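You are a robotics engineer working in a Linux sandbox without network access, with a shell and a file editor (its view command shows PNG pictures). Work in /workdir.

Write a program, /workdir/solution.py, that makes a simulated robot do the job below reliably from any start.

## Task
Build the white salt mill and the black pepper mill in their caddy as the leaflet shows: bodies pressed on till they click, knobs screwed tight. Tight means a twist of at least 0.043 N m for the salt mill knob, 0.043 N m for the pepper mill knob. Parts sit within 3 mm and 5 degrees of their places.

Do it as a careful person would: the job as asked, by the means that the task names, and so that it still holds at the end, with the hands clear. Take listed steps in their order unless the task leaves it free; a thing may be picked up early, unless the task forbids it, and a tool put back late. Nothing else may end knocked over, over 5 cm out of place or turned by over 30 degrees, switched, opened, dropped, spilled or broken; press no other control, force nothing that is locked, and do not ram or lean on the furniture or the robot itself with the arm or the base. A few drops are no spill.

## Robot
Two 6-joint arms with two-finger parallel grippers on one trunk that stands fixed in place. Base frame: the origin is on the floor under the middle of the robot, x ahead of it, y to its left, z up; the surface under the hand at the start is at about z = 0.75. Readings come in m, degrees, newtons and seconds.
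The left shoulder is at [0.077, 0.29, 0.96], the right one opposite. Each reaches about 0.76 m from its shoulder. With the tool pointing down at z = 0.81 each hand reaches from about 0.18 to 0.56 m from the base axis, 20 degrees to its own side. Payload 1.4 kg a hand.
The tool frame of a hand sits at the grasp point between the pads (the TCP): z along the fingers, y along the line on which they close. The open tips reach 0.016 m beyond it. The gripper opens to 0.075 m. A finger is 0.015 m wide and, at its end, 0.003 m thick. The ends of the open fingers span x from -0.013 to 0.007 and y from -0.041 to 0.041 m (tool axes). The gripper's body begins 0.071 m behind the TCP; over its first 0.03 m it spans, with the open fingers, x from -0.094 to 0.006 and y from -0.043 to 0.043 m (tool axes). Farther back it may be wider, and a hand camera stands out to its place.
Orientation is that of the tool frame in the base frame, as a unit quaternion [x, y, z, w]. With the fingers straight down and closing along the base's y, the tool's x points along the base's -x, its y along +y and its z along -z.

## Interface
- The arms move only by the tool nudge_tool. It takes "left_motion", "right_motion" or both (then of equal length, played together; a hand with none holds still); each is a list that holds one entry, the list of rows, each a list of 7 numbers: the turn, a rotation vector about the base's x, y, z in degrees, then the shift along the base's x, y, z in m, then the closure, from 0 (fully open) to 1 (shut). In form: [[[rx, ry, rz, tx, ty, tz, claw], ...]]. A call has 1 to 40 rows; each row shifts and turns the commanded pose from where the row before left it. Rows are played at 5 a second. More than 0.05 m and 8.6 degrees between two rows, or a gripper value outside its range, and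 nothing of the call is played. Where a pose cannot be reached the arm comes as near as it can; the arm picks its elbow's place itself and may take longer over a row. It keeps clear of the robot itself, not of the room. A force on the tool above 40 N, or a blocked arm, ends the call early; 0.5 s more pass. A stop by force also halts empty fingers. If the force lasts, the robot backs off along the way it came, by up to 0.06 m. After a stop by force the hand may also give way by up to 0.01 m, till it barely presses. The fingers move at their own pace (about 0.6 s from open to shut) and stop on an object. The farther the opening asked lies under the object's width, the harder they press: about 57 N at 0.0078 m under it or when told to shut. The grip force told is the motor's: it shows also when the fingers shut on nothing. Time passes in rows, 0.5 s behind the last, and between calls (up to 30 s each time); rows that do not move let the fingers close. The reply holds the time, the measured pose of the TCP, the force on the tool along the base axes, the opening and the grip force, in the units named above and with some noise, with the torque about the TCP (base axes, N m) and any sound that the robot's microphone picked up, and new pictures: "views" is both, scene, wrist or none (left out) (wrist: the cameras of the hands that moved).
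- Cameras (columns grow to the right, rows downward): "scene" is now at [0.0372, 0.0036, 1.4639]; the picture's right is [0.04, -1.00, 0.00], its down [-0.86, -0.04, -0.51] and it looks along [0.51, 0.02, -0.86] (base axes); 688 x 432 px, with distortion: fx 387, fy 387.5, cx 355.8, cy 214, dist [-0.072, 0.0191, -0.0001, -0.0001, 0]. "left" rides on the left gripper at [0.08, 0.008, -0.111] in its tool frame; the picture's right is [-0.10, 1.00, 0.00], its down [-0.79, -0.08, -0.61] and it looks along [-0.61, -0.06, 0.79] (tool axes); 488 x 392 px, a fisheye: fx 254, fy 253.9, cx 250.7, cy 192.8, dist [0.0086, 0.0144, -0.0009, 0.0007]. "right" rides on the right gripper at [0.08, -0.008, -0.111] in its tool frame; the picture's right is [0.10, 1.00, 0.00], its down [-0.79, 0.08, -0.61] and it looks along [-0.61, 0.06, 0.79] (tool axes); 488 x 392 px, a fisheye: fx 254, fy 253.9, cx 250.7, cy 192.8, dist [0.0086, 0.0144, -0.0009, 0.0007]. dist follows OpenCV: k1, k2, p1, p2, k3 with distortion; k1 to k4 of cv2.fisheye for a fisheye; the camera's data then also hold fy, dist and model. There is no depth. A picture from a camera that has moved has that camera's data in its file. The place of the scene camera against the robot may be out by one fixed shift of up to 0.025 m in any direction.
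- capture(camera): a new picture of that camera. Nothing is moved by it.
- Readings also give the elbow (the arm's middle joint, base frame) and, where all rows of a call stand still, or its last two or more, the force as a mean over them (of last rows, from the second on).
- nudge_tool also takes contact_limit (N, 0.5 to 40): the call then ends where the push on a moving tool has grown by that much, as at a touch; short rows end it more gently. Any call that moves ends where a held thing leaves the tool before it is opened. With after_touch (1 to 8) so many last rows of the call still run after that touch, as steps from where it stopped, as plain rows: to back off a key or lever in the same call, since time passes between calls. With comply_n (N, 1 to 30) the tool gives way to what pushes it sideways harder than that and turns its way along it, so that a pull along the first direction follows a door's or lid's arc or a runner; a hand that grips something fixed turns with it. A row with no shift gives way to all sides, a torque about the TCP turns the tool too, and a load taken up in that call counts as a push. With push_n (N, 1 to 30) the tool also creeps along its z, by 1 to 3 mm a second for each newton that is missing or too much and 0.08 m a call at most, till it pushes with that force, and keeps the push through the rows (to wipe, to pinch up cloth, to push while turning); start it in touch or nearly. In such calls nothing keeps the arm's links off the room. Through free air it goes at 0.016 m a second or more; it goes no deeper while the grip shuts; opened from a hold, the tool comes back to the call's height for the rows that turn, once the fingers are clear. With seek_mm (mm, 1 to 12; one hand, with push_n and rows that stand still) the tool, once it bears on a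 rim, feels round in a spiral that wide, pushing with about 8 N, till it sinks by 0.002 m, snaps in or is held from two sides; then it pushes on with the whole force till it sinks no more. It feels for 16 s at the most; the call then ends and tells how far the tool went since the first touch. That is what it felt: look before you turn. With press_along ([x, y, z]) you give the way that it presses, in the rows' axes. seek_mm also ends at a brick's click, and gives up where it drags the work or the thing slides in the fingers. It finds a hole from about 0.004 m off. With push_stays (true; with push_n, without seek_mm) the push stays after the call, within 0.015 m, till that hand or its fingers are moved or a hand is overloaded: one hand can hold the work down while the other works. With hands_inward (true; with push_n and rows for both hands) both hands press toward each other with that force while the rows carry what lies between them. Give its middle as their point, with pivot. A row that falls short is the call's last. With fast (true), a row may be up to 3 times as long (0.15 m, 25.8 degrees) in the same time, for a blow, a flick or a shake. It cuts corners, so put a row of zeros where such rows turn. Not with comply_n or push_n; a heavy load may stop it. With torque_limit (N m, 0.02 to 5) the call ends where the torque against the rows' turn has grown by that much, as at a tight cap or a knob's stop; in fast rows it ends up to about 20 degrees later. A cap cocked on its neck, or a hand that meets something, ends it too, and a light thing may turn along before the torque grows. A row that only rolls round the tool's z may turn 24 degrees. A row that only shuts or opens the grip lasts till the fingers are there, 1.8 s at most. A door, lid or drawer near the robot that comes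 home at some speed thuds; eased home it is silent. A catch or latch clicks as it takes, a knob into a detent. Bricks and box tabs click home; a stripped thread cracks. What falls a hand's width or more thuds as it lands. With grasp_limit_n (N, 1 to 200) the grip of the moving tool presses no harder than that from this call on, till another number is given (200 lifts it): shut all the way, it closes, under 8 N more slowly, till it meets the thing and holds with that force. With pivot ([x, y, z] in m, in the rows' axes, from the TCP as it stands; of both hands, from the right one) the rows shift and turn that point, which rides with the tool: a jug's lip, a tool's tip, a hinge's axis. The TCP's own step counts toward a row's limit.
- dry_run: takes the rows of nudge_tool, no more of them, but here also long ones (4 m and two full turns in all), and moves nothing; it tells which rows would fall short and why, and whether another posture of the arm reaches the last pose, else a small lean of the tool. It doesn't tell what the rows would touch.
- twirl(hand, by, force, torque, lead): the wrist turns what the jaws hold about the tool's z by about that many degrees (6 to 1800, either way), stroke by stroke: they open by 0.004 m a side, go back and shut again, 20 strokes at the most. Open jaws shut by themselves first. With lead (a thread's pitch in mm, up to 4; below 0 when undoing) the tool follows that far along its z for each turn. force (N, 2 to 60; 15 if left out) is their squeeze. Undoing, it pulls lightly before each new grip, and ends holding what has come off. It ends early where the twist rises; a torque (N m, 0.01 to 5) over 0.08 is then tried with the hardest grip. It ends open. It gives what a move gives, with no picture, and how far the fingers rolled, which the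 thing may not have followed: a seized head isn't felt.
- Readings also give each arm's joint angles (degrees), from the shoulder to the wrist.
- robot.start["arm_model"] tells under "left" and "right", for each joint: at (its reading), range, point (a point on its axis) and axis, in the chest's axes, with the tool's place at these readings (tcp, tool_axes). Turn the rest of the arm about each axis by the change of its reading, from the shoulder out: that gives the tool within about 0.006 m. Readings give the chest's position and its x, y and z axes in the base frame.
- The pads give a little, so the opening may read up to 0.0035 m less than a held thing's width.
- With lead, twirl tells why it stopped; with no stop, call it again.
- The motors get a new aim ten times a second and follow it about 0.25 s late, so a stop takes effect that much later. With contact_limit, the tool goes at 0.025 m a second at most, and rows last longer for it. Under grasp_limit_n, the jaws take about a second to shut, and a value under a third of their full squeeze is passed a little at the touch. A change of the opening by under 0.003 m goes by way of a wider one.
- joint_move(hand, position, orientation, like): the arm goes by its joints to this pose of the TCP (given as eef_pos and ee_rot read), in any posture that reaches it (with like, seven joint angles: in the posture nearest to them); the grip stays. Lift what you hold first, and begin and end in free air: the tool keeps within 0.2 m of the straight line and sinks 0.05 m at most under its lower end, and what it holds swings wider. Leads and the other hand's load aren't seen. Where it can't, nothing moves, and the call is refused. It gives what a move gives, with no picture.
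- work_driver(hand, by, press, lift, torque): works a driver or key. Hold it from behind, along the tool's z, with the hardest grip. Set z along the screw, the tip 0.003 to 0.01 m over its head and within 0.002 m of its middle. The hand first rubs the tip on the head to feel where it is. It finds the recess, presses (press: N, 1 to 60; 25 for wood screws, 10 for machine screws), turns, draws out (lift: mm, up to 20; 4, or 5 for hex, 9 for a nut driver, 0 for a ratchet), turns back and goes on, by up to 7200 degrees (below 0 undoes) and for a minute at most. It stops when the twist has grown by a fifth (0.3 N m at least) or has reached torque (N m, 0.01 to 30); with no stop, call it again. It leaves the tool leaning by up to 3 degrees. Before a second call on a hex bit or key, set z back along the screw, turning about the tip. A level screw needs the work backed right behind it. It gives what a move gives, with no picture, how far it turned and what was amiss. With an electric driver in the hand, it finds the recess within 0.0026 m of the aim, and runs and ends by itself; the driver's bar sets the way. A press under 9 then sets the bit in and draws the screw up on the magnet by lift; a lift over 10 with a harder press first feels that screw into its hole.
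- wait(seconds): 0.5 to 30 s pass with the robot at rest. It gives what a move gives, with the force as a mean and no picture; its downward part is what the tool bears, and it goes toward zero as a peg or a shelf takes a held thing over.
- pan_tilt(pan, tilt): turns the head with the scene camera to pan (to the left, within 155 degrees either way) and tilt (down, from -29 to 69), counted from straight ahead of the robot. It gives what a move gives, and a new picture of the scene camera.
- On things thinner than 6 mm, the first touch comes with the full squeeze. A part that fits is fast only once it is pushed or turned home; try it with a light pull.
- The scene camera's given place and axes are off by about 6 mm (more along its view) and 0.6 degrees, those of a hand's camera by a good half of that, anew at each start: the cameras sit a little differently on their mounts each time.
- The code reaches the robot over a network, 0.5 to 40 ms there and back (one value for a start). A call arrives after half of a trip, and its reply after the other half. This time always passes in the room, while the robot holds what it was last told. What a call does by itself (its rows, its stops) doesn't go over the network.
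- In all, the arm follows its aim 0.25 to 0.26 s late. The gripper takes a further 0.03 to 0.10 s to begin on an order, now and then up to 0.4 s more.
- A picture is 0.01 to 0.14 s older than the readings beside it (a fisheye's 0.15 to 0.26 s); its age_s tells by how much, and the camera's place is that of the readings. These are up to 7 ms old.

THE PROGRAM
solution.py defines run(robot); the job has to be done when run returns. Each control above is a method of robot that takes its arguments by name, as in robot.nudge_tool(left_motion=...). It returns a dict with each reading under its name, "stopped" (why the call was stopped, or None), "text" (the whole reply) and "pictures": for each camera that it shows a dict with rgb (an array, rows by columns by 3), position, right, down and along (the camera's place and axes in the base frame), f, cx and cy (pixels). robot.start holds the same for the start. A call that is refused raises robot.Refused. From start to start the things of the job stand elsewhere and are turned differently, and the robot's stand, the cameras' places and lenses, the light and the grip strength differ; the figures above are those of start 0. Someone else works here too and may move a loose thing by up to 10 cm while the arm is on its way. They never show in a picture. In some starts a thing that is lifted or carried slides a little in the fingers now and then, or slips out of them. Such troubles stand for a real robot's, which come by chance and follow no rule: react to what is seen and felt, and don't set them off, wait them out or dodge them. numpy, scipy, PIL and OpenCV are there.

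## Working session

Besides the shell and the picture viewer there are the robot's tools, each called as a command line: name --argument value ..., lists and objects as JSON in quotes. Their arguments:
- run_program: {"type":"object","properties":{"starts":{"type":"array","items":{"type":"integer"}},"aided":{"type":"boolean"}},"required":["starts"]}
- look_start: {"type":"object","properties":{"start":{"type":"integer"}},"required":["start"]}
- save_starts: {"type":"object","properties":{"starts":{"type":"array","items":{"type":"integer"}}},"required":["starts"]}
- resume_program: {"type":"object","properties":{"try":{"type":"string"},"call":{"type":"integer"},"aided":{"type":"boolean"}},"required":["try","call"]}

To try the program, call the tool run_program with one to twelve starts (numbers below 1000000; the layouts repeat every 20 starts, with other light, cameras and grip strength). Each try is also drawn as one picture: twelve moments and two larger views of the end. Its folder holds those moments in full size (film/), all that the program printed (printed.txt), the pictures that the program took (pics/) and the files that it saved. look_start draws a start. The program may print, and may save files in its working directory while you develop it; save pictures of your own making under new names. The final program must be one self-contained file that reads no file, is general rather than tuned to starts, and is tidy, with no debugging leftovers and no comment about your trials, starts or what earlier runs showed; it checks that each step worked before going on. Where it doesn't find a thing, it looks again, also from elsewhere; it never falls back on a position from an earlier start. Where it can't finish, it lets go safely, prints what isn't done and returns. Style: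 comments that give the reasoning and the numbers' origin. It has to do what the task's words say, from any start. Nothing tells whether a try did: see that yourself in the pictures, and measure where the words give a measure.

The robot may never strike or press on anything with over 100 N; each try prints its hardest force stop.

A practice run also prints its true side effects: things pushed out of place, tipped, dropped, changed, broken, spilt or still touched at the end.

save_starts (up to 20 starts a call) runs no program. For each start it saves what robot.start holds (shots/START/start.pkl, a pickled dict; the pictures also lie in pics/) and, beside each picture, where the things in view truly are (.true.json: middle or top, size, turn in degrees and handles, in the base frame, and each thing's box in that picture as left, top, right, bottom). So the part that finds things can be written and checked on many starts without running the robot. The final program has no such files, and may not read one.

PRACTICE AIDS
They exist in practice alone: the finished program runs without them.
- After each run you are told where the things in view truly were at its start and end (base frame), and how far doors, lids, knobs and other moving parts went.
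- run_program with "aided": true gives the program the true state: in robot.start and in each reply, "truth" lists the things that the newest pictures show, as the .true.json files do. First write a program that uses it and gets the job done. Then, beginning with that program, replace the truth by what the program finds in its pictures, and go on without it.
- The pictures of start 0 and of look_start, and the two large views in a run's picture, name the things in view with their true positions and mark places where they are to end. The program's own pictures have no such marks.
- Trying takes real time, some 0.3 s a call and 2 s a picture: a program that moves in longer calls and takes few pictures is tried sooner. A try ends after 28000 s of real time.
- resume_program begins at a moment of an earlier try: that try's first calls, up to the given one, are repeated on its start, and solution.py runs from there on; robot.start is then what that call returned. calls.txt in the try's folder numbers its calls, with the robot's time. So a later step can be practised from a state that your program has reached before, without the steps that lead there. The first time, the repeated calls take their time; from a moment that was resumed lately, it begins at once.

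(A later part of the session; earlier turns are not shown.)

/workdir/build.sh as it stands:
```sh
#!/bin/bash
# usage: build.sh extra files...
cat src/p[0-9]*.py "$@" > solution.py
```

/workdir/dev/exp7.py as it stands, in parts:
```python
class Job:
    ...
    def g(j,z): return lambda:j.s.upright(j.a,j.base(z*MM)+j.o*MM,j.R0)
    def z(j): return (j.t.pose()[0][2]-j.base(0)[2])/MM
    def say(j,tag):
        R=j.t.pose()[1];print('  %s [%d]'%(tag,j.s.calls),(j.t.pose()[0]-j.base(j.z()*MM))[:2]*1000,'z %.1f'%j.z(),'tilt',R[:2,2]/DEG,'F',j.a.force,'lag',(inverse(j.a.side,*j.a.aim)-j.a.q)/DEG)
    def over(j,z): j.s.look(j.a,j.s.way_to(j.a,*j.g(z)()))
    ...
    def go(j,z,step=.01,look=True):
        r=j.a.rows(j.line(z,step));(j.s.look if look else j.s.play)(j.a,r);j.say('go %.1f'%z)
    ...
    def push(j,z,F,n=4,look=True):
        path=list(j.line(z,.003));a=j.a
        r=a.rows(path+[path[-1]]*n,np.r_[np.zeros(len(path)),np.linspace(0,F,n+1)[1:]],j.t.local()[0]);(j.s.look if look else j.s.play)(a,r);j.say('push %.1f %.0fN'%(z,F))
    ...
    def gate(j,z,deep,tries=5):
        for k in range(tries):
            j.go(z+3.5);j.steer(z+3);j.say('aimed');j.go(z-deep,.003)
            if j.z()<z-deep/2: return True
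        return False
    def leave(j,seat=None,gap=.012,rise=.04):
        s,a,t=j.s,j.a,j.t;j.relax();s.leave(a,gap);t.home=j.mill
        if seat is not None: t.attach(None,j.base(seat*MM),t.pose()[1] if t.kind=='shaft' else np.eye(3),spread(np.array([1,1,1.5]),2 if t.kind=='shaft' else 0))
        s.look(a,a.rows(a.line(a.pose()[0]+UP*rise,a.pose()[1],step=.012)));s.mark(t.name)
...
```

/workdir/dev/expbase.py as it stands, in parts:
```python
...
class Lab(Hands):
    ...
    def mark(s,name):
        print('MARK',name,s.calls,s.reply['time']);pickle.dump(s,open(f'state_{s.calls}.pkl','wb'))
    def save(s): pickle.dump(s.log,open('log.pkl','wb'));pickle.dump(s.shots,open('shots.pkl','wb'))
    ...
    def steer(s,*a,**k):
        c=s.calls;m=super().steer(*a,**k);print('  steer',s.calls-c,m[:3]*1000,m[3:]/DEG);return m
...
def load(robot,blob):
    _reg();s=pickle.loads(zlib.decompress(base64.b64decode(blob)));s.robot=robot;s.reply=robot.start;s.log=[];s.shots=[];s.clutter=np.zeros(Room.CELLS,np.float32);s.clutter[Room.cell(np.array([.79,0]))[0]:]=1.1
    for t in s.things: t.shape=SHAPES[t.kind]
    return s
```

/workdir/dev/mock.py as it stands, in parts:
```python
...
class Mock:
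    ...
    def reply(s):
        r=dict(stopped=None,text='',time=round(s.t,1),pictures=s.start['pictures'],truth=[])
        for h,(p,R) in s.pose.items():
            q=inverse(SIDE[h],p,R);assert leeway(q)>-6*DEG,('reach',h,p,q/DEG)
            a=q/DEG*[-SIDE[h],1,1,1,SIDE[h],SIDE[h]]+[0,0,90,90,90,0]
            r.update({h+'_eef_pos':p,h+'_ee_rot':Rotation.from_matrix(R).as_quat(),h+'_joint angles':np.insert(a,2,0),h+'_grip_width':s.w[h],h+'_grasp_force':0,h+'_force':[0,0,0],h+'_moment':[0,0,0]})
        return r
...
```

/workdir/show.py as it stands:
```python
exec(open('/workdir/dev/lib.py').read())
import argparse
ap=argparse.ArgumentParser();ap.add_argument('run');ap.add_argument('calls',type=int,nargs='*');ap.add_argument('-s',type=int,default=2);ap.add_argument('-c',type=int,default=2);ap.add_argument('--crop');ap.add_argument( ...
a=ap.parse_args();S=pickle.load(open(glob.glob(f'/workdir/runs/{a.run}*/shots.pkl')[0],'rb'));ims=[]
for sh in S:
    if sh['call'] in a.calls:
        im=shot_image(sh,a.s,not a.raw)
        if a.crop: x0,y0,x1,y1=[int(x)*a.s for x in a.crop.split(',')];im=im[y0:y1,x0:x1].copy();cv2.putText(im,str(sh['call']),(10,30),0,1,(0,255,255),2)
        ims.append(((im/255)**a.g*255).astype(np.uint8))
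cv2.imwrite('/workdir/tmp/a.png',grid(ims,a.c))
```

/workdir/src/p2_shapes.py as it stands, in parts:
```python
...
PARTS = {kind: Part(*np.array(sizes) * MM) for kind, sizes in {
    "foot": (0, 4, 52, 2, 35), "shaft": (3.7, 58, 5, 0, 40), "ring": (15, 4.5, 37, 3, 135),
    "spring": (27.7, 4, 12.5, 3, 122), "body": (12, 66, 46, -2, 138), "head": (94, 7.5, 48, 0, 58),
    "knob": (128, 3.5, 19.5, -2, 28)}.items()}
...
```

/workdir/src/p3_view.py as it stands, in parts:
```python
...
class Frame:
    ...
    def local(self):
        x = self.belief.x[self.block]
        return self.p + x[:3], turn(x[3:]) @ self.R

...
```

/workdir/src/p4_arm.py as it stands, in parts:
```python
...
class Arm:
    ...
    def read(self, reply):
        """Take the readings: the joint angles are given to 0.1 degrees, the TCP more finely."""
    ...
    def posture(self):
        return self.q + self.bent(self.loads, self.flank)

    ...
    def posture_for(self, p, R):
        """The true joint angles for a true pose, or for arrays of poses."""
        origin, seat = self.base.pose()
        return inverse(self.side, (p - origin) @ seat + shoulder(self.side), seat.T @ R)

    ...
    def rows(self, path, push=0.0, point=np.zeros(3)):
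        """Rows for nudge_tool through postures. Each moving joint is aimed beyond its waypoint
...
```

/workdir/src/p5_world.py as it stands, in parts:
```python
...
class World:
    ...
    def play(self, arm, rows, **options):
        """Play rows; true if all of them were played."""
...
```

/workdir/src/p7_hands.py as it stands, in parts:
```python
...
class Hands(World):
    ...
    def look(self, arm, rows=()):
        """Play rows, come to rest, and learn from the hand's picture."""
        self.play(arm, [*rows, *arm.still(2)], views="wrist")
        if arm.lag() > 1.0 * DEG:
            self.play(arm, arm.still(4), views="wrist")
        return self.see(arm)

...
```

run_program --starts '[4,0]' --aided true

```text
start 4: the program ran to its end; ended at 362 s after 157 calls; force stops 0; side effects: none; picture: runs/014_start4/film.png
truly, at the start (base frame, m): mill caddy middle [0.356, -0.012, 0.759], turned 177.0 degrees; salt mill foot middle [0.504, 0.216, 0.759], turned 128.0 degrees; salt grinder shaft middle [0.525, 0.117, 0.819], turned -87.0 degrees; salt grinder ring middle [0.695, 0.359, 0.757], turned -3.0 degrees; mill spring middle [0.425, 0.165, 0.758], turned 1.0 degrees; salt mill head middle [0.615, 0.033, 0.767], turned 9.0 degrees; pepper mill foot middle [0.384, -0.246, 0.759], turned -7.0 degrees; pepper grinder shaft middle [0.528, 0.057, 0.819], turned -87.0 degrees; pepper grinder ring middle [0.587, -0.246, 0.757], turned -12.0 degrees; mill spring middle [0.703, -0.303, 0.758], turned -147.0 degrees; pepper mill head middle [0.531, -0.154, 0.767], turned 16.0 degrees; salt mill body middle [0.516, 0.319, 0.794], turned -105.0 degrees; salt mill knob middle [0.405, 0.124, 0.758], turned -29.0 degrees; pepper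 mill body middle [0.53, -0.034, 0.794], turned 167.0 degrees; pepper mill knob middle [0.502, -0.241, 0.758], turned 51.0 degrees; shaft holder middle [0.527, 0.087, 0.756], turned -87.0 degrees
truly, at the end (base frame, m): mill caddy middle [0.356, -0.012, 0.759], turned 177.0 degrees; salt mill foot middle [0.399, -0.017, 0.77], turned 40.0 degrees; salt grinder shaft middle [0.399, -0.017, 0.832], turned -135.0 degrees; salt grinder ring middle [0.399, -0.018, 0.783], turned -93.0 degrees; mill spring middle [0.399, -0.018, 0.797], turned 3.0 degrees; salt mill head middle [0.615, 0.033, 0.767], turned 9.0 degrees; pepper mill foot middle [0.314, -0.013, 0.77], turned 31.0 degrees; pepper grinder shaft middle [0.314, -0.014, 0.832], turned -136.0 degrees; pepper grinder ring middle [0.314, -0.013, 0.783], turned -134.0 degrees; mill spring middle [0.313, -0.015, 0.797], turned -103.0 degrees; pepper mill head middle [0.531, -0.154, 0.767], turned 16.0 degrees; salt mill body middle [0.516, 0.319, 0.794], turned -105.0 degrees; salt mill knob middle [0.405, 0.124, 0.758], turned -29.0 degrees; pepper mill body middle [0.53, -0.034, 0.794], turned 167.0 degrees; pepper mill knob middle [0.502, -0.241, 0.758], turned 51.0 degrees; shaft holder middle [0.526, 0.087, 0.756], turned -87.0 degrees
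40 r [ 0.5 -0.4  0.3] [-0.  -0.2 -0. ] lag0.5 psp:46
    pepper spring true [313. -15. 801.] tilt 0 yaw -103.0 | err [-0.5  0.4  0. ] tilt 0.3 
  go 34.0 [140] [-0.8 -1.2] z 33.3 tilt [0.2 0.2] F [ 0.1 -0.4  2.1] lag [ 0.   0.6  0.4 -1.1  0.3  0.1]
 look 143 r [ 0.  -0.2 -0. ] [-0.  0.  0.] lag0.6 psp:83
    pepper spring true [313. -15. 797.] tilt 0 yaw -103.0 | err [ 0.7  1.3 -1.4] tilt 0.0 
MARK pepper spring 143 324.8
plan salt spring left lean -25 cost 0.6 [52.5 67.5]
 look 145 l [ 0.4 -0.9  0.2] [-0.  -0.1 -0.1] lag0.4 ssp:7
    salt spring true [461. 116. 758.] tilt 0 yaw -11.0 | err [-36.1  49.1   0. ] tilt 0.0 
    loosen salt spring [ 36.1 -49.1   0.1]
 look 146 l [-0.4 -0.9  0.1] [-0.   0.1  0. ] lag0.2 ssp:82
    salt spring true [461. 116. 758.] tilt 0 yaw -11.0 | err [0.  0.2 0.1] tilt 0.0 
  steer 1 [ 0.7 -0.1 -0.1] [ 0.1  0.1 -0.1]
 look 149 l [-0.8 -0.4 -0.5] [ 0.   0.1 -0. ] lag0.4 ssp:90
    salt spring true [462. 116. 792.] tilt 0 yaw -12.0 | err [ 0.8 -0.1 -0.8] tilt 0.6 
 look 150 l [0.2 0.  0. ] [0.  0.1 0.2] lag0.3 ssp:79
    salt spring true [399. -16. 920.] tilt 0 yaw 3.0 | err [ 0.1 -0.2  1. ] tilt 0.7 
 look 151 l [-0.2  0.1 -0.1] [0.  0.1 0.1] lag0.1 ssp:70
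    salt spring true [398. -17. 907.] tilt 1 yaw 3.0 | err [-0.2  0.   0.5] tilt 0.2 
  go 141.5 [151] [0.2 0.2] z 139.5 tilt [ 0.2 -0.2] F [-1.4  0.7  0.4] lag [-0.   0.7  0.4 -0.6 -0.5  0.3]
  steer 0 [ 0.2  0.2 -1.5] [0.2 0.2 0.1]
  aimed [151] [0.2 0.2] z 139.5 tilt [ 0.2 -0.2] F [-1.4  0.7  0.4] lag [-0.   0.7  0.4 -0.6 -0.5  0.3]
 look 152 l [-0.4 -0.3 -0.2] [0. 0. 0.] lag0.1 ssp:74
    salt spring true [398. -17. 897.] tilt 1 yaw 3.0 | err [ 0.1 -0.2  0.5] tilt 0.0 
  go 130.0 [152] [ 0.5 -0.1] z 129.5 tilt [0. 0.] F [ 0.2 -0.   1.5] lag [-0.1  0.8  0.5 -0.7 -0.1 -0.5]
 look 153 l [-0.2 -0.1  0.1] [ 0.1 -0.   0.1] lag-0.0 ssp:55
    salt spring true [398. -17. 848.] tilt 1 yaw 3.0 | err [-0.3 -0.3 -0.3] tilt 0.1 
  go 80.0 [153] [-0.4  0.1] z 79.7 tilt [-0.1 -0.1] F [0.4 0.2 1.1] lag [-0.2  1.1  0.  -0.4 -0.  -0.1]
  steer 0 [-0.4  0.1 -0.3] [ 0.1 -0.1  0.1]
 look 154 l [-0.2  0.3 -0.1] [0.1 0.  0.1] lag0.1 ssp:74
    salt spring true [398. -18. 800.] tilt 1 yaw 3.0 | err [0.1 0.  0.2] tilt 0.1 
  go 34.0 [154] [-0.7 -0.2] z 32.2 tilt [ 0.  -0.1] F [-1.2  0.5  1.4] lag [ 0.1  0.7  0.5 -0.7 -0.4 -0.2]
 look 157 l [-0.2  0.  -0.7] [0.1 0.2 0.2] lag0.0 ssp:85
    salt spring true [399. -18. 797.] tilt 0 yaw 3.0 | err [-1.4  0.3 -1.5] tilt 0.0 
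MARK salt spring 157 361.8

start 0: the program ran to its end; ended at 376 s after 170 calls; force stops 0; side effects: none; picture: runs/014_start0/film.png
truly, at the start (base frame, m): mill caddy middle [0.483, 0.021, 0.759], turned -98.0 degrees; salt mill foot middle [0.351, 0.375, 0.759], turned 117.0 degrees; salt grinder shaft middle [0.602, 0.116, 0.819], turned -85.0 degrees; salt grinder ring middle [0.374, 0.208, 0.757], turned 6.0 degrees; mill spring middle [0.466, 0.304, 0.758], turned -174.0 degrees; salt mill head middle [0.481, 0.175, 0.767], turned 67.0 degrees; pepper mill foot middle [0.404, -0.304, 0.759], turned -149.0 degrees; pepper grinder shaft middle [0.608, 0.056, 0.819], turned -85.0 degrees; pepper grinder ring middle [0.493, -0.243, 0.757], turned -154.0 degrees; mill spring middle [0.559, -0.175, 0.758], turned 142.0 degrees; pepper mill head middle [0.27, -0.086, 0.767], turned 156.0 degrees; salt mill body middle [0.324, 0.127, 0.794], turned -173.0 degrees; salt mill knob middle [0.503, 0.381, 0.758], turned -170.0 degrees; pepper mill body middle [0.57, -0.123, 0.794], turned 95.0 degrees; pepper mill knob middle [0.483, -0.131, 0.758], turned 139.0 degrees; shaft holder middle [0.605, 0.086, 0.756], turned -85.0 degrees
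truly, at the end (base frame, m): mill caddy middle [0.483, 0.021, 0.759], turned -98.0 degrees; salt mill foot middle [0.494, 0.063, 0.77], turned 47.0 degrees; salt grinder shaft middle [0.494, 0.063, 0.832], turned -121.0 degrees; salt grinder ring middle [0.493, 0.063, 0.783], turned 46.0 degrees; mill spring middle [0.493, 0.063, 0.797], turned -31.0 degrees; salt mill head middle [0.481, 0.175, 0.767], turned 67.0 degrees; pepper mill foot middle [0.481, -0.021, 0.77], turned -115.0 degrees; pepper grinder shaft middle [0.48, -0.021, 0.832], turned -83.0 degrees; pepper grinder ring middle [0.48, -0.021, 0.783], turned 33.0 degrees; mill spring middle [0.48, -0.02, 0.797], turned 16.0 degrees; pepper mill head middle [0.27, -0.086, 0.767], turned 156.0 degrees; salt mill body middle [0.324, 0.127, 0.794], turned -173.0 degrees; salt mill knob middle [0.503, 0.381, 0.758], turned -170.0 degrees; pepper mill body middle [0.57, -0.123, 0.794], turned 95.0 degrees; pepper mill knob middle [0.483, -0.131, 0.758], turned 139.0 degrees; shaft holder middle [0.604, 0.085, 0.756], turned -86.0 degrees
ag0.3 psp:70 skn:27
    pepper spring true [480. -20. 800.] tilt 0 yaw 16.0 | err [-0.1 -0.1  0.3] tilt 0.3 
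  go 34.0 [148] [-0.9  1.4] z 32.4 tilt [ 0.3 -0. ] F [-1.  -0.7  1.1] lag [-0.2  0.8  0.6 -0.9  0.3  0.3]
 look 151 r [0.1 0.2 1.6] [ 0.1 -0.2 -0. ] lag0.3 psp:63 skn:37
    pepper spring true [480. -20. 797.] tilt 0 yaw 16.0 | err [ 1.  -0.7 -1.4] tilt 0.0 
MARK pepper spring 151 330.4
plan salt spring left lean -20 cost 0.6 [300.   82.5]
 look 153 l [ 0.6 -0.8  0.9] [-0.  -0.2  0. ] lag0.8 ssp:77
    salt spring true [466. 304. 758.] tilt 0 yaw -174.0 | err [ 0.1 -0.   0. ] tilt 0.0 
 look 154 l [ 0.2 -0.6  0.2] [-0.  -0.  -0.2] lag0.3 ssp:54
    salt spring true [466. 304. 758.] tilt 0 yaw -174.0 | err [ 0.1 -0.   0. ] tilt 0.0 
  steer 2 [-0.3  1.1  0.2] [ 1.   0.2 -0.4]
 look 158 l [0.3 0.2 0.2] [ 0.2 -0.1  0.1] lag0.4 ssp:81
    salt spring true [468. 304. 792.] tilt 0 yaw -174.0 | err [ 0.2 -0.8  0.3] tilt 0.8 
 look 159 l [-0.4 -0.2  0.3] [-0.  0. -0.] lag0.6 ssp:76
    salt spring true [494.  62. 926.] tilt 1 yaw -31.0 | err [-0.4  0.7 -1.3] tilt 0.4 
 look 160 l [-0.5 -0.5 -0.1] [ 0.   0.1 -0. ] lag0.0 ssp:76
    salt spring true [492.  61. 909.] tilt 1 yaw -31.0 | err [ 0.4  0.7 -0.3] tilt 0.1 
  go 141.5 [160] [-0.9 -1.2] z 139.9 tilt [-0.  -0.1] F [-0.3  0.2  0.7] lag [ 0.2  1.1 -0.1 -0.2 -0.5 -0.4]
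  steer 4 [-0.8 -0.2 -0. ] [0.4 0.3 1.6]
  aimed [164] [-0.8 -0.2] z 141.0 tilt [ 0.3 -0.4] F [ 2.2 -0.7  0.8] lag [-0.  -0.1 -0.4  0.   0.   0.2]
 look 165 l [-0.2 -0.2 -0.3] [ 0.  0. -0.] lag0.1 ssp:76
    salt spring true [493.  61. 897.] tilt 1 yaw -31.0 | err [-0.2  0.5 -0.6] tilt 0.2 
  go 130.0 [165] [-0.6 -1.4] z 127.6 tilt [ 0.2 -0. ] F [ 0.9 -0.6  1.2] lag [ 0.3  0.7  0.4 -0.5 -0.3 -0.5]
 look 166 l [ 0.3  0.4 -0.1] [ 0.1 -0.   0.1] lag0.8 ssp:70
    salt spring true [494.  63. 848.] tilt 1 yaw -31.0 | err [-0.1 -0.4 -0.3] tilt 0.4 
  go 80.0 [166] [ 0.3 -0.3] z 79.0 tilt [ 0.3 -0.1] F [-0.1 -0.3  1.2] lag [ 0.3  0.5  1.2 -1.3 -0.  -0.5]
  steer 0 [ 0.3 -0.3 -1. ] [0.1 0.3 0.1]
 look 167 l [ 0.1 -0.2 -0.8] [ 0. -0.  0.] lag0.5 ssp:69
    salt spring true [494.  63. 803.] tilt 1 yaw -31.0 | err [-0.1 -0.4 -1.7] tilt 0.2 
    loosen salt spring [0.1 0.4 1.8]
  go 34.0 [167] [ 0.1 -0.3] z 34.3 tilt [ 0.1 -0.1] F [ 0.1 -0.3  1.4] lag [ 0.3  0.7  0.8 -1.1 -0.1 -0.5]
 look 170 l [ 0.1  1.1 -1. ] [0.1 0.1 0.1] lag0.2 ssp:69
    salt spring true [493.  63. 797.] tilt 0 yaw -31.0 | err [ 0.1  0.5 -0.6] tilt 0.0 
MARK salt spring 170 376.0
```

```bash
cd /workdir && for r in 4 0; do grep -E '^(plan|MARK| offset|  (go|aimed|steer|push)|    loosen|   >>)' runs/014_start$r/printed.txt | awk '/shaft/&&/plan/{p=1} /pepper spring/&&/plan/{p=0} p' | sed 's/  */ /g' | cut -c1-120; done
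```

```text
plan pepper shaft right lean 35 cost 0.3 [67.5 45. ]
 steer 2 [-0.3 0.2 -0. ] [-0.6 0.6 0.3]
 offset (1.5, 0)
 go 17.5 [46] [-0.3 -2. ] z 16.0 tilt [0.4 0.5] F [-0.1 -0.7 0.8] lag [ 0.2 0.6 0.4 -1.1 -0.5 -0. ]
 steer 4 [-0.1 -0.3 -0.8] [ 0.1 0.3 -0.4]
 aimed [50] [ 1.4 -0.3] z 16.2 tilt [ 0.3 -0.1] F [ 0.8 0.9 -1.8] lag [ 0.1 -1.1 0. -0.1 -0.1 -0.4]
 go 9.0 [51] [4.1 2.7] z 14.8 tilt [-0.5 -0.5] F [-0.4 -0.5 4.2] lag [ 0.1 1.3 0.9 -1. -0.4 0.3]
 offset (0, 2.5)
 go 17.5 [52] [-0.6 0.3] z 14.8 tilt [0.3 0.2] F [ 0.8 -0. -2.2] lag [ 0.4 -1.1 -0.7 0.7 -0.6 -0.3]
 steer 1 [ 0.2 -0.2 1. ] [ 0.5 0.2 -0.9]
 aimed [53] [0.2 2.3] z 18.0 tilt [ 0.2 -0.5] F [ 3. 1.5 -1.2] lag [ 0.1 -1. 0. -0. -0.1 -0.4]
 go 9.0 [54] [2.1 3.8] z 14.7 tilt [-0.4 -0.4] F [-0.9 -1.9 5.1] lag [ 0.3 1.4 0.8 -1.3 -0.4 0.4]
 go 17.5 [55] [-1.6 -0.7] z 15.7 tilt [0.3 0.5] F [ 0.7 1.6 -2.2] lag [-0.2 -1.2 -0. 0.6 0.5 0.4]
 steer 3 [-0.4 -0.5 1.4] [-0.3 -0. 0.2]
 aimed [58] [-0.4 -0.5] z 18.4 tilt [-0. 0.3] F [-0.1 0.8 -2.7] lag [ 0.1 -0.9 -0. -0.1 -0.1 0. ]
 go 9.0 [59] [-0.9 -1.9] z 7.1 tilt [0.2 0.3] F [-0.2 0.5 1.5] lag [-0.2 0.5 0.2 -0.7 0.4 -0.1]
 push 3.7 2N [60] [-0.4 -0.7] z 5.0 tilt [-0. 0.2] F [-1.6 -1.3 7.5] lag [-0.1 1.4 1. -0.3 0.4 0.2]
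MARK pepper shaft 63 138.9
plan salt shaft left lean 15 cost 0.0 [337.5 315. ]
 steer 1 [ 0.3 -0.4 1. ] [ 0.2 -0.3 -0.3]
 go 17.5 [71] [-1.2 1.5] z 14.6 tilt [ 0.2 -0.2] F [0.2 0.1 0.8] lag [-0.2 1. -0.3 -0.3 -0.1 -0. ]
 steer 4 [-0.2 0.9 0.9] [-0.2 0. 1.3]
 aimed [75] [-0.2 0.9] z 17.9 tilt [0. 0.2] F [ 0.5 -0.7 -0.4] lag [-0. -1.4 -0. -0.1 -0.1 0.4]
 go 9.0 [76] [-0.8 0.4] z 5.0 tilt [ 0.3 -0. ] F [-1.6 1.9 0.3] lag [-0.1 0.7 0.1 -0.3 -0.5 -0.6]
 push 3.7 2N [77] [-0.3 0.4] z 5.0 tilt [0.1 0.1] F [ 1.8 -1.4 4. ] lag [-0.1 0.6 0.8 -0.9 0.3 -0.5]
MARK salt shaft 80 174.0
plan pepper ring right lean -25 cost 0.7 [262.5 142.5]
 steer 3 [-0.6 -1.6 -0.5] [-1.5 -0.1 0.8]
 steer 2 [-0.7 0.3 -0.4] [-0.6 0.2 -0.5]
 go 90.0 [94] [-0.6 0.3] z 90.0 tilt [0. 0.2] F [-0.2 0.4 0.8] lag [-0.1 0.7 0.7 -1. -0. 0.4]
 steer 0 [-0.6 0.3 -0. ] [-0.2 0. 0.1]
 go 34.0 [95] [-1.4 -0.4] z 32.8 tilt [0.2 0.1] F [-0.1 0. 1.1] lag [-0.1 0.9 0.2 -0.6 0.2 -0.2]
 steer 3 [-0.6 -0.2 -0.8] [-0.2 -0.2 -0.1]
 go 17.0 [99] [-0.1 -0.7] z 19.4 tilt [-0.1 0.5] F [-0.3 2. 4. ] lag [-0.3 1. 0.6 -1.4 0.6 0.2]
 push 15.0 2N [101] [ 0. -1.2] z 19.5 tilt [-0.3 0.4] F [-0.2 1.6 6.3] lag [-0.3 1.7 0.8 -2. 1.9 -0.3]
MARK pepper ring 104 230.3
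plan salt ring left lean 50 cost 2.4 [352.5 262.5]
 steer 1 [0.1 1. 0. ] [-0.2 -0.2 -0. ]
 steer 1 [ 0.4 -0.6 0.3] [ 0.5 -0.1 0.6]
 go 90.0 [113] [-1.2 0.4] z 87.1 tilt [ 0.4 -0.6] F [-0.6 0.1 0.9] lag [ 0.3 0.6 0.4 -0.6 -1.1 -0.9]
 steer 2 [-0.4 0.1 -1.2] [0.2 0.1 0.5]
 loosen salt ring [-0.2 0.6 1.6]
 go 34.0 [116] [-0.8 -0.1] z 34.0 tilt [ 0.3 -0.1] F [0.1 0.3 1.2] lag [ 0.2 0.7 0.6 -1.1 -0.6 -0.4]
 steer 3 [-0.2 -0.6 -1.2] [ 0.1 -0. -0.3]
 go 17.0 [120] [-1. 1.] z 15.9 tilt [ 0.3 -0.3] F [-2.1 1.1 2. ] lag [ 0.1 0.9 0.5 -1.2 0. 0.4]
 push 15.0 2N [121] [-0.4 -0.3] z 15.3 tilt [0.4 0.1] F [0.3 0.2 3.8] lag [ 0.1 1.6 0.3 0.1 0.7 -0.1]
MARK salt ring 124 277.4
plan pepper shaft right lean 45 cost 0.4 [37.5 37.5]
 steer 1 [1. 0.4 0.7] [ 0.3 -0.2 -0. ]
 offset (1.5, 0)
 go 17.5 [48] [-0.9 -1.6] z 15.2 tilt [1. 0.5] F [-0.5 -0.5 1.4] lag [ 0.2 0.8 0.3 -0.9 0.2 0.6]
 steer 1 [ 0.2 -0.5 0.1] [-0.2 0.5 -0.3]
 aimed [49] [ 1.7 -0.5] z 17.1 tilt [0.5 0.2] F [2.3 1.5 0. ] lag [ 0. -0.1 0. -0.8 0.1 0.1]
 go 9.0 [50] [-1.3 -1.8] z 5.9 tilt [0.7 0.4] F [-0.2 -0.1 0.7] lag [ 0.1 0.7 0.6 -1.4 0.2 0.3]
 offset (0, 2.5)
 go 17.5 [51] [-2.6 -1. ] z 13.6 tilt [0.6 0.5] F [ 0.7 0.1 -2.8] lag [ 0.3 -1.2 -0.8 0.4 -0.3 -0.3]
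 steer 4 [-0.8 -0.9 -0.1] [ 0.3 0.3 -0.4]
 aimed [55] [-0.8 1.6] z 16.9 tilt [ 0.3 -0.3] F [ 0.8 0.8 -1.7] lag [-0.2 -1.3 0. -0.2 0.3 -0.4]
 go 9.0 [56] [3.2 3.8] z 14.9 tilt [-0.5 -0.5] F [-0.7 -1.1 3.5] lag [ 0.3 1.4 0.5 -0.4 -0.5 0.6]
 go 17.5 [57] [-1.1 1.6] z 15.8 tilt [0.5 0.1] F [ 1.2 1.8 -2.3] lag [-0.1 -1.2 0. 0.7 0.2 0.5]
 steer 2 [-0.4 -0.2 -1.5] [-0.9 -0. 1.1]
 aimed [59] [-0.4 -0.2] z 15.5 tilt [-0. 0.9] F [ 2.2 0.6 -2. ] lag [-0. -1.2 0. -0.2 -0. 0.3]
 go 9.0 [60] [-1.7 -2.3] z 5.2 tilt [0.4 0.5] F [0.4 0.7 1. ] lag [-0.2 0.5 0.3 -0.9 -0.3 -0.4]
 push 3.7 2N [61] [-0. -0.8] z 4.8 tilt [0. 0.1] F [-2.8 -1.9 6.3] lag [-0. 1.7 0.9 0.8 0.3 -0.5]
MARK pepper shaft 64 134.5
plan salt shaft left lean 30 cost 0.2 [345. 330.]
 steer 3 [-1.2 0.5 -2.9] [0. 1.1 0.2]
 go 17.5 [74] [-3. 2.6] z 14.9 tilt [ 0.6 -0.4] F [0.5 0.2 1.2] lag [-0.2 0.8 0.2 -1.1 -0.6 -0.4]
 steer 4 [-0.7 1.1 -1. ] [-0.3 0.5 1.2]
 aimed [78] [-0.7 1.1] z 16.0 tilt [0.5 0.3] F [-1.6 0.5 0.1] lag [-0.3 -0.2 0. -0.9 0.1 -0.3]
 go 9.0 [79] [-2.6 1.3] z 4.7 tilt [ 0.7 -0.3] F [-0.3 0.6 1.1] lag [-0.1 0.4 0.5 -1.1 -0.5 -0.6]
 push 3.7 2N [80] [-0.7 0.3] z 4.6 tilt [ 0.2 -0.1] F [ 1.3 -0.3 4.2] lag [-0. 0.6 0.9 -0.2 -0. -0.5]
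MARK salt shaft 83 171.3
plan pepper ring right lean -30 cost 0.8 [292.5 150. ]
 loosen pepper ring [ 46.2 -41.7 0.1]
 steer 3 [-1.9 -1.2 0.2] [-1.9 -3.4 -2.3]
 steer 1 [-0.8 -0.4 -1.6] [-0.4 0.2 -0. ]
 go 90.0 [96] [-0.9 0.8] z 86.3 tilt [0.4 0.3] F [-0.2 -0.1 1. ] lag [ 0. 0.3 1.1 -1.3 0.3 0.2]
 steer 4 [ 0.1 -0.6 -0.9] [-0.5 -0.6 -0.6]
 go 34.0 [101] [-0.8 -0.6] z 31.2 tilt [-0.2 0.2] F [-0.3 0. 0.9] lag [-0.1 0.6 0.6 -0.9 0.4 0.6]
 steer 3 [-0.2 -0.2 1.3] [-0.1 -0.2 -0.1]
 go 17.0 [105] [-1.1 0.2] z 19.1 tilt [-0.3 0.3] F [-0.9 -0.5 3.4] lag [-0. 1.2 0.7 -1.4 0.4 0.5]
 loosen pepper shaft [-1.7 0.3 0.3]
 push 15.0 2N [107] [-1. 0.3] z 16.3 tilt [-0.1 0.2] F [-0.7 0.6 4.1] lag [-0.3 1.7 0.6 -0.8 1.6 0.5]
MARK pepper ring 110 228.4
plan salt ring left lean -25 cost 0.5 [37.5 82.5]
 steer 2 [-0.3 -0.5 0.3] [-0.5 0.3 0.9]
 steer 0 [-1.2 -0.4 0.7] [ 0.4 0.9 -0.3]
 go 90.0 [120] [-1. -1.1] z 87.2 tilt [ 0.6 -0.3] F [ 0.1 -0.1 1. ] lag [ 0.1 0.3 1.1 -1.4 -0.4 0.3]
 steer 2 [-0.2 -0.7 -1.1] [-0.4 0.2 -0.7]
 go 34.0 [123] [0.7 2.1] z 31.9 tilt [ 0.2 -0.2] F [-0.2 0.5 0.6] lag [-0. 0.9 0.3 -0.6 0.2 0.2]
 steer 4 [0.9 0.5 0.2] [ 0.2 -0. 0.1]
 go 17.0 [128] [-1. -0.9] z 16.1 tilt [-0.1 -0. ] F [-0.3 0.1 1.3] lag [ 0.1 1. 0.3 -0.7 -0.6 -0.1]
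 loosen salt foot [-0.8 0.1 1.6]
 push 15.0 2N [129] [ 0.1 -1.1] z 14.2 tilt [ 0.1 -0.1] F [-3.7 0.8 3.7] lag [ 0.2 1.6 0.3 -1. 1.3 0.4]
MARK salt ring 132 276.1
```

View /workdir/runs/014_start4/film.png

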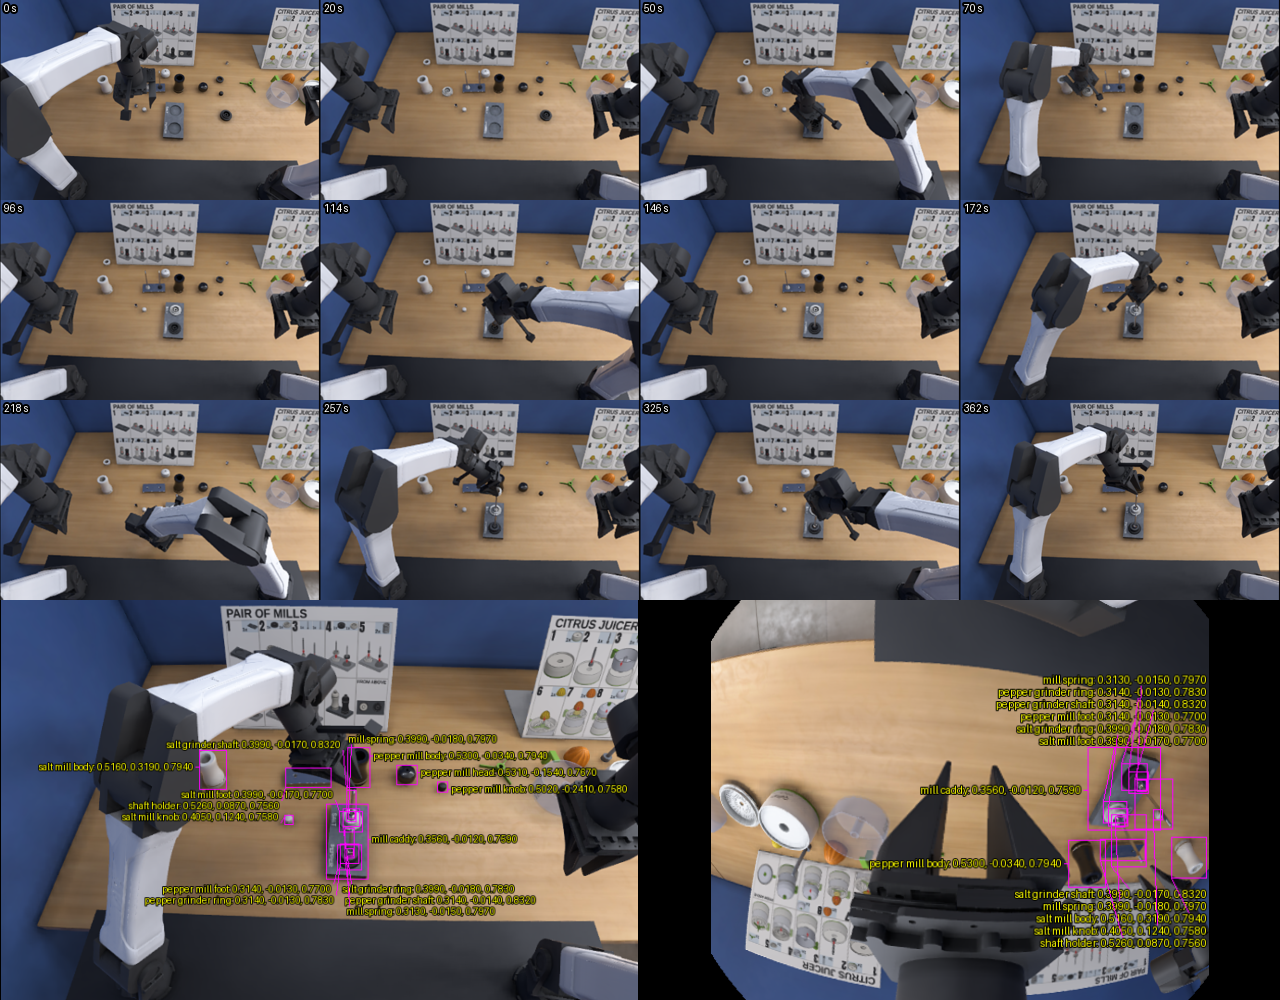

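```bash
cd /workdir && cat > mkblob.py <<'EOF'
import sys,base64,zlib
open('tmp/blob.py','w').write('BLOB=%r\n'%base64.b64encode(zlib.compress(open(f'runs/{sys.argv[1]}/state_{sys.argv[2]}.pkl','rb').read())))
EOF
python3 mkblob.py 014_start4 157; ls -la tmp/blob.py
sed -i 's/"shaft": (3.7,/"shaft": (4.6,/; s/"ring": (15,/"ring": (15.5,/; s/"spring": (27.7,/"spring": (28.6,/' src/p2_shapes.py
sed '/^def run(robot)/,$d' dev/exp7.py > dev/jobs.py
cat > dev/exp8.py <<'EOF'
def body(s,mill):
    j=Job(s,mill+' body',60);j.over(152);j.steer(148,1.5);j.go(90,.012);j.steer(90,1.5);j.go(36,.012);j.steer(33,.6);j.say('aimed');j.go(25,.003);j.go(16,.003)
    last=0
    for F in(3,6,10,15,20,28):
        a=j.a;q=a.posture_for(*j.g(j.z())());s.look(a,a.rows([q]*3,np.linspace(last,F,4)[1:],j.t.local()[0]));last=F;j.say('push %d'%F)
        if 'click' in s.reply['text']: break
    s.play(a,a.rows([a.posture()]*3,[last*.6,last*.3,0],j.t.local()[0]));s.look(a);j.say('eased')
    j.leave(12,rise=.06)
def head(s,mill):
    j=Job(s,mill+' head',40);s.watch=[j.t,s.T[mill+' shaft']];j.over(160);s.mark('head over');j.gate(138.6,7,4);j.go(118,.003);j.push(j.z()-1,2)
    return j
def run(robot):
    s=load(robot,BLOB)
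    try:
        body(s,'pepper');body(s,'salt');j=head(s,'pepper');s.job=j;s.mark('head')
    finally: s.save()
EOF
./build.sh dev/expbase.py dev/jobs.py tmp/blob.py dev/exp8.py
```

```text
-rw-r--r-- 1 agent agent 230133 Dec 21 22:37 tmp/blob.py
```

resume_program --try "014_start4" --call 157 --aided true

```text
start 4: the program ran to its end; ended at 522 s after 81 calls; force stops 0; side effects: pepper mill head is still touched; picture: runs/015_start4/film.png
truly, at the start (base frame, m): mill caddy middle [0.356, -0.012, 0.759], turned 177.0 degrees; salt mill foot middle [0.504, 0.216, 0.759], turned 128.0 degrees; salt grinder shaft middle [0.525, 0.117, 0.819], turned -87.0 degrees; salt grinder ring middle [0.695, 0.359, 0.757], turned -3.0 degrees; mill spring middle [0.425, 0.165, 0.758], turned 1.0 degrees; salt mill head middle [0.615, 0.033, 0.767], turned 9.0 degrees; pepper mill foot middle [0.384, -0.246, 0.759], turned -7.0 degrees; pepper grinder shaft middle [0.528, 0.057, 0.819], turned -87.0 degrees; pepper grinder ring middle [0.587, -0.246, 0.757], turned -12.0 degrees; mill spring middle [0.703, -0.303, 0.758], turned -147.0 degrees; pepper mill head middle [0.531, -0.154, 0.767], turned 16.0 degrees; salt mill body middle [0.516, 0.319, 0.794], turned -105.0 degrees; salt mill knob middle [0.405, 0.124, 0.758], turned -29.0 degrees; pepper mill body middle [0.53, -0.034, 0.794], turned 167.0 degrees; pepper mill knob middle [0.502, -0.241, 0.758], turned 51.0 degrees; shaft holder middle [0.527, 0.087, 0.756], turned -87.0 degrees
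truly, at the end (base frame, m): mill caddy middle [0.356, -0.012, 0.759], turned 177.0 degrees; salt mill foot middle [0.4, -0.018, 0.77], turned 38.0 degrees; salt grinder shaft middle [0.399, -0.018, 0.832], turned -134.0 degrees; salt mill head middle [0.615, 0.033, 0.767], turned 9.0 degrees; pepper mill foot middle [0.314, -0.013, 0.77], turned 31.0 degrees; pepper grinder shaft middle [0.313, -0.014, 0.832], turned -135.0 degrees; pepper mill head middle [0.313, -0.015, 0.891], turned 46.0 degrees; salt mill body middle [0.4, -0.018, 0.817], turned -135.0 degrees; salt mill knob middle [0.405, 0.124, 0.758], turned -29.0 degrees; pepper mill body middle [0.314, -0.013, 0.817], turned -178.0 degrees; pepper mill knob middle [0.502, -0.241, 0.758], turned 51.0 degrees; shaft holder middle [0.526, 0.087, 0.756], turned -87.0 degrees
 0.7 -0.3  0.4] [-0.1 -0.2 -0. ] lag0.5 sbo:82
    salt body true [400. -18. 817.] tilt 0 yaw -135.0 | err [-1.   0.3 -0.2] tilt 0.0 
MARK salt body 223 486.9
plan pepper head right lean 10 cost 0.0 [15. 45.]
 look 225 r [-0.3 -0.5 -0.7] [-0.   0.1 -0. ] lag0.8 phe:78
    pepper head true [ 531. -154.  767.] tilt 0 yaw 16.0 | err [0.7 0.4 0. ] tilt 0.0 
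 look 226 r [-0.1  0.2 -0.1] [ 0.  0. -0.] lag0.1 phe:68
    pepper head true [ 531. -154.  767.] tilt 0 yaw 16.0 | err [0.8 0.4 0. ] tilt 0.0 
  steer 3 [-0.1 -0.4  3.4] [0.3 0.  0. ]
 look 231 r [-0.8  0.3 -0.2] [0.  0.2 0.1] lag0.7 phe:91
    pepper head true [ 531. -153.  801.] tilt 1 yaw 16.0 | err [ 1.4 -0.3 -1.2] tilt 0.7 
 look 232 r [-0.6 -0.2  0.2] [-0.1  0.1  0. ] lag0.1 psh:81 phe:81
    pepper head true [314. -14. 941.] tilt 1 yaw 45.0 | err [-0.4  0.4  0. ] tilt 0.6 
    pepper shaft true [314. -14. 832.] tilt 0 yaw -135.0 | err [-0.1  0.9  0.5] tilt 0.4 
MARK head over 232 510.4
 look 233 r [ 0.2  0.1 -0.2] [-0.1 -0.  -0. ] lag0.2 psh:88 phe:83
    pepper head true [313. -15. 917.] tilt 1 yaw 46.0 | err [0.  0.5 0.2] tilt 0.6 
    pepper shaft true [314. -14. 832.] tilt 0 yaw -135.0 | err [-0.1  0.8  0.5] tilt 0.4 
  go 142.1 [233] [-0.6 -1.2] z 139.2 tilt [0.4 0.4] F [-1.3 -1.3  0.2] lag [ 0.2  0.6  0.1 -0.7 -0.2  0.1]
  steer 2 [ 0.6 -0.1  0.1] [ 0.3 -0.1 -0.9]
  aimed [235] [ 0.6 -0.1] z 141.7 tilt [-0.1 -0.3] F [1.4 2.5 0.5] lag [ 0.1 -0.9 -0.1 -0.1 -0.1 -0.4]
 look 236 r [-0.2  0.1 -0.1] [-0.  0.  0.] lag0.1 psh:77 phe:85
    pepper head true [314. -15. 908.] tilt 0 yaw 46.0 | err [-0.4  0.9  0.3] tilt 0.3 
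    pepper shaft true [314. -14. 832.] tilt 0 yaw -135.0 | err [-0.1  0.8  0.5] tilt 0.4 
  go 131.6 [236] [ 0.  -0.8] z 130.4 tilt [0.1 0.2] F [0.2 0.6 0.4] lag [ 0.3  0.7  0.3 -0.7 -0.   0.1]
 look 237 r [-0.1  0.2  0. ] [-0. -0.  0.] lag0.2 psh:61 phe:86
    pepper head true [314. -14. 895.] tilt 0 yaw 46.0 | err [0.  0.8 0.1] tilt 0.1 
    pepper shaft true [314. -14. 832.] tilt 0 yaw -135.0 | err [-0.1  0.8  0.5] tilt 0.4 
  go 118.0 [237] [0.4 0.1] z 117.1 tilt [0.  0.1] F [ 0.  -0.4  1.1] lag [ 0.   0.6  0.5 -0.7 -0.  -0.4]
 look 238 r [-0.2  0.2 -0. ] [-0.  0.  0.] lag-0.1 phe:86
    pepper head true [313. -15. 891.] tilt 0 yaw 46.0 | err [0.4 1.  0.7] tilt 0.1 
    pepper shaft true [313. -14. 832.] tilt 0 yaw -135.0 | err [0.9 0.8 0.5] tilt 0.4 
  push 116.1 2N [238] [-0.3 -0.7] z 113.7 tilt [-0.   0.1] F [1.8 1.6 0.9] lag [ 0.1 -0.6  0.2 -0.3 -0.  -0. ]
MARK head 238 521.5
```

```bash
cd /workdir && grep -E '^(plan|MARK| offset|  (go|aimed|steer|push|eased)|    loosen|   >>)' runs/015_start4/printed.txt | awk '/head/&&/plan/{exit} 1' | sed 's/  */ /g' | cut -c1-150; python3 show.py 015_start4 231 232 233 236 237 238 --raw -s 1 -c 3 2>&1 | tail -3; cat zoom.py | head -20
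```

```text
plan pepper body right lean 25 cost 0.1 [30. 45.]
 loosen pepper shaft [-1.6 -0.6 0.9]
 loosen pepper ring [-1.1 -0.9 0.9]
 loosen pepper spring [6.2 6.7 1. ]
 steer 3 [ 0.6 0.8 -0.5] [0. 0.1 0.1]
 steer 1 [ 0.2 -0.6 -1.2] [-0.7 0.8 0. ]
 go 90.0 [168] [-0.1 0.5] z 89.5 tilt [0.1 0.2] F [ 0.5 -0.1 0.7] lag [ 0. 0.5 0.7 -0.9 -0.4 -0.2]
 steer 0 [-0.1 0.5 -0.5] [-0.2 0.1 -0.1]
 go 36.0 [169] [-3.1 -1.3] z 35.5 tilt [0.5 0.5] F [-0.2 0.1 0.9] lag [-0.2 0.6 0.6 -1.4 0.3 0.3]
 steer 4 [-1.3 -0.9 -0.3] [-0.9 0. 1.7]
 aimed [173] [-1.3 -0.9] z 32.7 tilt [0. 0.9] F [-0.7 -0.7 0. ] lag [-0. -0.2 0. -1. -0.1 0.5]
 go 25.0 [174] [-3. -1.2] z 22.9 tilt [0.4 0.4] F [-0.5 -0.6 0.7] lag [-0.3 0.5 0.3 -1. -0. -0.3]
 >> 175 None ['heard: snap']
 loosen pepper foot [-0.2 -0.6 1.9]
 loosen pepper shaft [1. 0.5 1.5]
 go 16.0 [175] [-0.5 -0.4] z 11.6 tilt [0.2 0.4] F [0.6 1. 0.5] lag [-0.3 0.3 0.5 -0.7 -0. 0.4]
 push 3 [176] [-0.6 -0.7] z 11.2 tilt [ 0. -0.1] F [1.7 2.2 1.4] lag [-0.2 -0.1 0.6 0.4 0.3 -0. ]
 push 6 [178] [-0.4 -0.7] z 11.1 tilt [0.1 0.1] F [-1. -1.1 6.3] lag [-0.1 2.2 0.7 2. -0.4 -0. ]
 push 10 [180] [-0.3 -0.6] z 11.1 tilt [0.1 0. ] F [-0.1 -0. 9.1] lag [ 0.1 2.4 1.9 2.1 -0.2 -0. ]
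 push 15 [182] [-0. -0.5] z 11.1 tilt [-0. 0.1] F [ 0.1 -0.2 14.4] lag [ 0.1 3.7 2.8 3.6 -0.5 -0. ]
 push 20 [184] [-0.1 -0.2] z 11.2 tilt [-0. 0.1] F [-0.5 -1.1 18.3] lag [-0.1 4.9 3.8 5.2 -0.1 0. ]
 loosen pepper body [2.9 3.8 6.4]
 push 28 [186] [0.7 0.5] z 12.1 tilt [0.2 0.3] F [-0.3 -0.1 23.5] lag [ 0.1 6.2 5. 7. -0.1 -0.1]
 loosen pepper shaft [ 1.1 1.3 -0.5]
 loosen pepper body [-3.9 -5.5 -6.8]
 eased [188] [0.7 0.8] z 12.2 tilt [0.2 0. ] F [-0.2 -0.6 2.3] lag [-0.1 0.7 0.4 0.6 -0.3 0.2]
MARK pepper body 191 426.6
plan salt body left lean 25 cost 0.1 [ 0. 330.]
 steer 1 [ 1.2 -0.2 0.4] [0.5 0.2 0.2]
 steer 3 [-0.5 -0.6 -1.1] [0.6 0.8 0.2]
 go 90.0 [202] [-1.2 1.4] z 89.4 tilt [ 0.4 -0.4] F [ 2.7 -2.9 0.3] lag [ 0. -1.5 1. -1.4 -0. -0.3]
 steer 1 [-0.1 -0.7 -0.2] [0.1 0.1 0.1]
 go 36.0 [204] [-2.3 2. ] z 33.0 tilt [ 0.4 -0.3] F [-0.5 0.1 0.7] lag [ 0. 0.8 0. -0.8 -0. -0.5]
 steer 1 [-0.4 -0.2 0.5] [-0. 0. 0.2]
 aimed [205] [-0.4 -0.2] z 33.5 tilt [0. 0.] F [-0.8 0.5 -1. ] lag [ 0.1 -0.1 -0.1 -0.7 -0.1 -0.1]
 loosen salt ring [-0.9 0.9 0.9]
 go 25.0 [206] [-1.6 1.7] z 21.2 tilt [ 0.4 -0.4] F [-0.2 0.1 0.5] lag [ 0.1 0.5 0.4 -0.8 -0.2 -0.4]
 go 16.0 [207] [-1. 0.9] z 13.4 tilt [ 0.2 -0.2] F [-0.8 0.7 1. ] lag [-0. 0.7 0.3 -0.7 -0. 0.1]
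 >> 208 None ['heard: snap']
 push 3 [208] [-0.6 0.6] z 12.4 tilt [-0. -0.] F [0.1 0.3 1.3] lag [ 0.1 -0.1 0.5 0.2 -0.3 0.1]
 push 6 [210] [-0.5 0.6] z 12.3 tilt [ 0. -0.1] F [-1.3 1.7 6.2] lag [ 0. 2.8 0.7 1.6 -0.6 0.2]
 push 10 [212] [-0.1 0.2] z 12.2 tilt [-0. -0.] F [ 0.6 -0.4 9.7] lag [ 0. 3.1 1.8 1.4 -0.9 0.5]
 push 15 [214] [ 0.5 -0.4] z 12.1 tilt [-0. 0.] F [-1.7 1.6 15.1] lag [-0.1 5.5 2.6 2.9 -1.2 0.4]
 push 20 [216] [ 0.6 -0.5] z 12.2 tilt [-0.3 0.3] F [ 0.4 -0.2 16.9] lag [-0. 5.4 3.7 4.5 -1.7 0.5]
 loosen salt shaft [ 1.7 -0.5 0.8]
 loosen salt spring [ 1.5 -1. 0.2]
 loosen salt body [ 4.2 -2.8 11.9]
 push 28 [218] [0.5 0.3] z 13.0 tilt [ 0.7 -0.6] F [-0.7 0.9 25.1] lag [-0. 8.3 5. 5.9 -2.4 0.6]
 loosen salt body [-5.8 5.5 -7.8]
 eased [220] [ 0.9 -0. ] z 13.2 tilt [ 0.3 -0.2] F [ 1.2 -0.6 3.9] lag [ 0.1 0.5 0.4 0.8 -0.1 -0.1]
MARK salt body 223 486.9
# zoom.py RUN:call:thing ...  -> undistorted close-ups centred on a thing (axis upright)
exec(open('/workdir/dev/lib.py').read())
import argparse
ap=argparse.ArgumentParser();ap.add_argument('items',nargs='*');ap.add_argument('-c',type=int,default=3);ap.add_argument('-n',type=int,default=440);ap.add_argument('-w',type=float,default=0);ap.add_argument('-z',type=float,default=-1);ap.add_argument('-o',action='store_true');ap.add_argument('-g',type=float,default=1)
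a=ap.parse_args();ims=[];C={}
for it in a.items:
    run,calls,name=it.split(':')
    if run not in C: C[run]=pickle.load(open(glob.glob(f'/workdir/runs/{run}*/shots.pkl')[0],'rb'))
    for call in calls.split(','):
      for sh in [s for s in C[run] if s['call']==int(call)]:
        v=shot_view(sh);T=shot_things(sh);t=T[name.replace('_',' ')];p,R=t.pose()
        c=p+R[:,2]*(t.shape.height/2 if a.z<0 else a.z*MM);w=a.w*MM or 2.6*max(t.shape.radius,t.shape.height/2)
        f=unit(c-v.p);x=unit(np.cross(f,R[:,2]));y=np.cross(f,x);s=(np.arange(a.n)+.5)/a.n*w-w/2
        uv=v.project((c+s[None,:,None]*x+s[:,None,None]*y).reshape(-1,3)).reshape(a.n,a.n,2).astype(np.float32)
        im=cv2.remap(v.rgb[...,::-1],uv[...,0],uv[...,1],cv2.INTER_CUBIC);im=((im/255)**a.g*255).astype(np.uint8)
        if a.o:
            for u in T.values():
                P,Q=u.pose();X=outline(v,u.shape,P,Q,[(k.shape,*k.pose()) for k in T.values()],gap=.8)[0]@Q.T+P-v.p
                X=X/(X@f)[:,None]*np.linalg.norm(c-v.p)
                for i,j in zip((X@x/w+.5)*a.n,(X@y/w+.5)*a.n):
```

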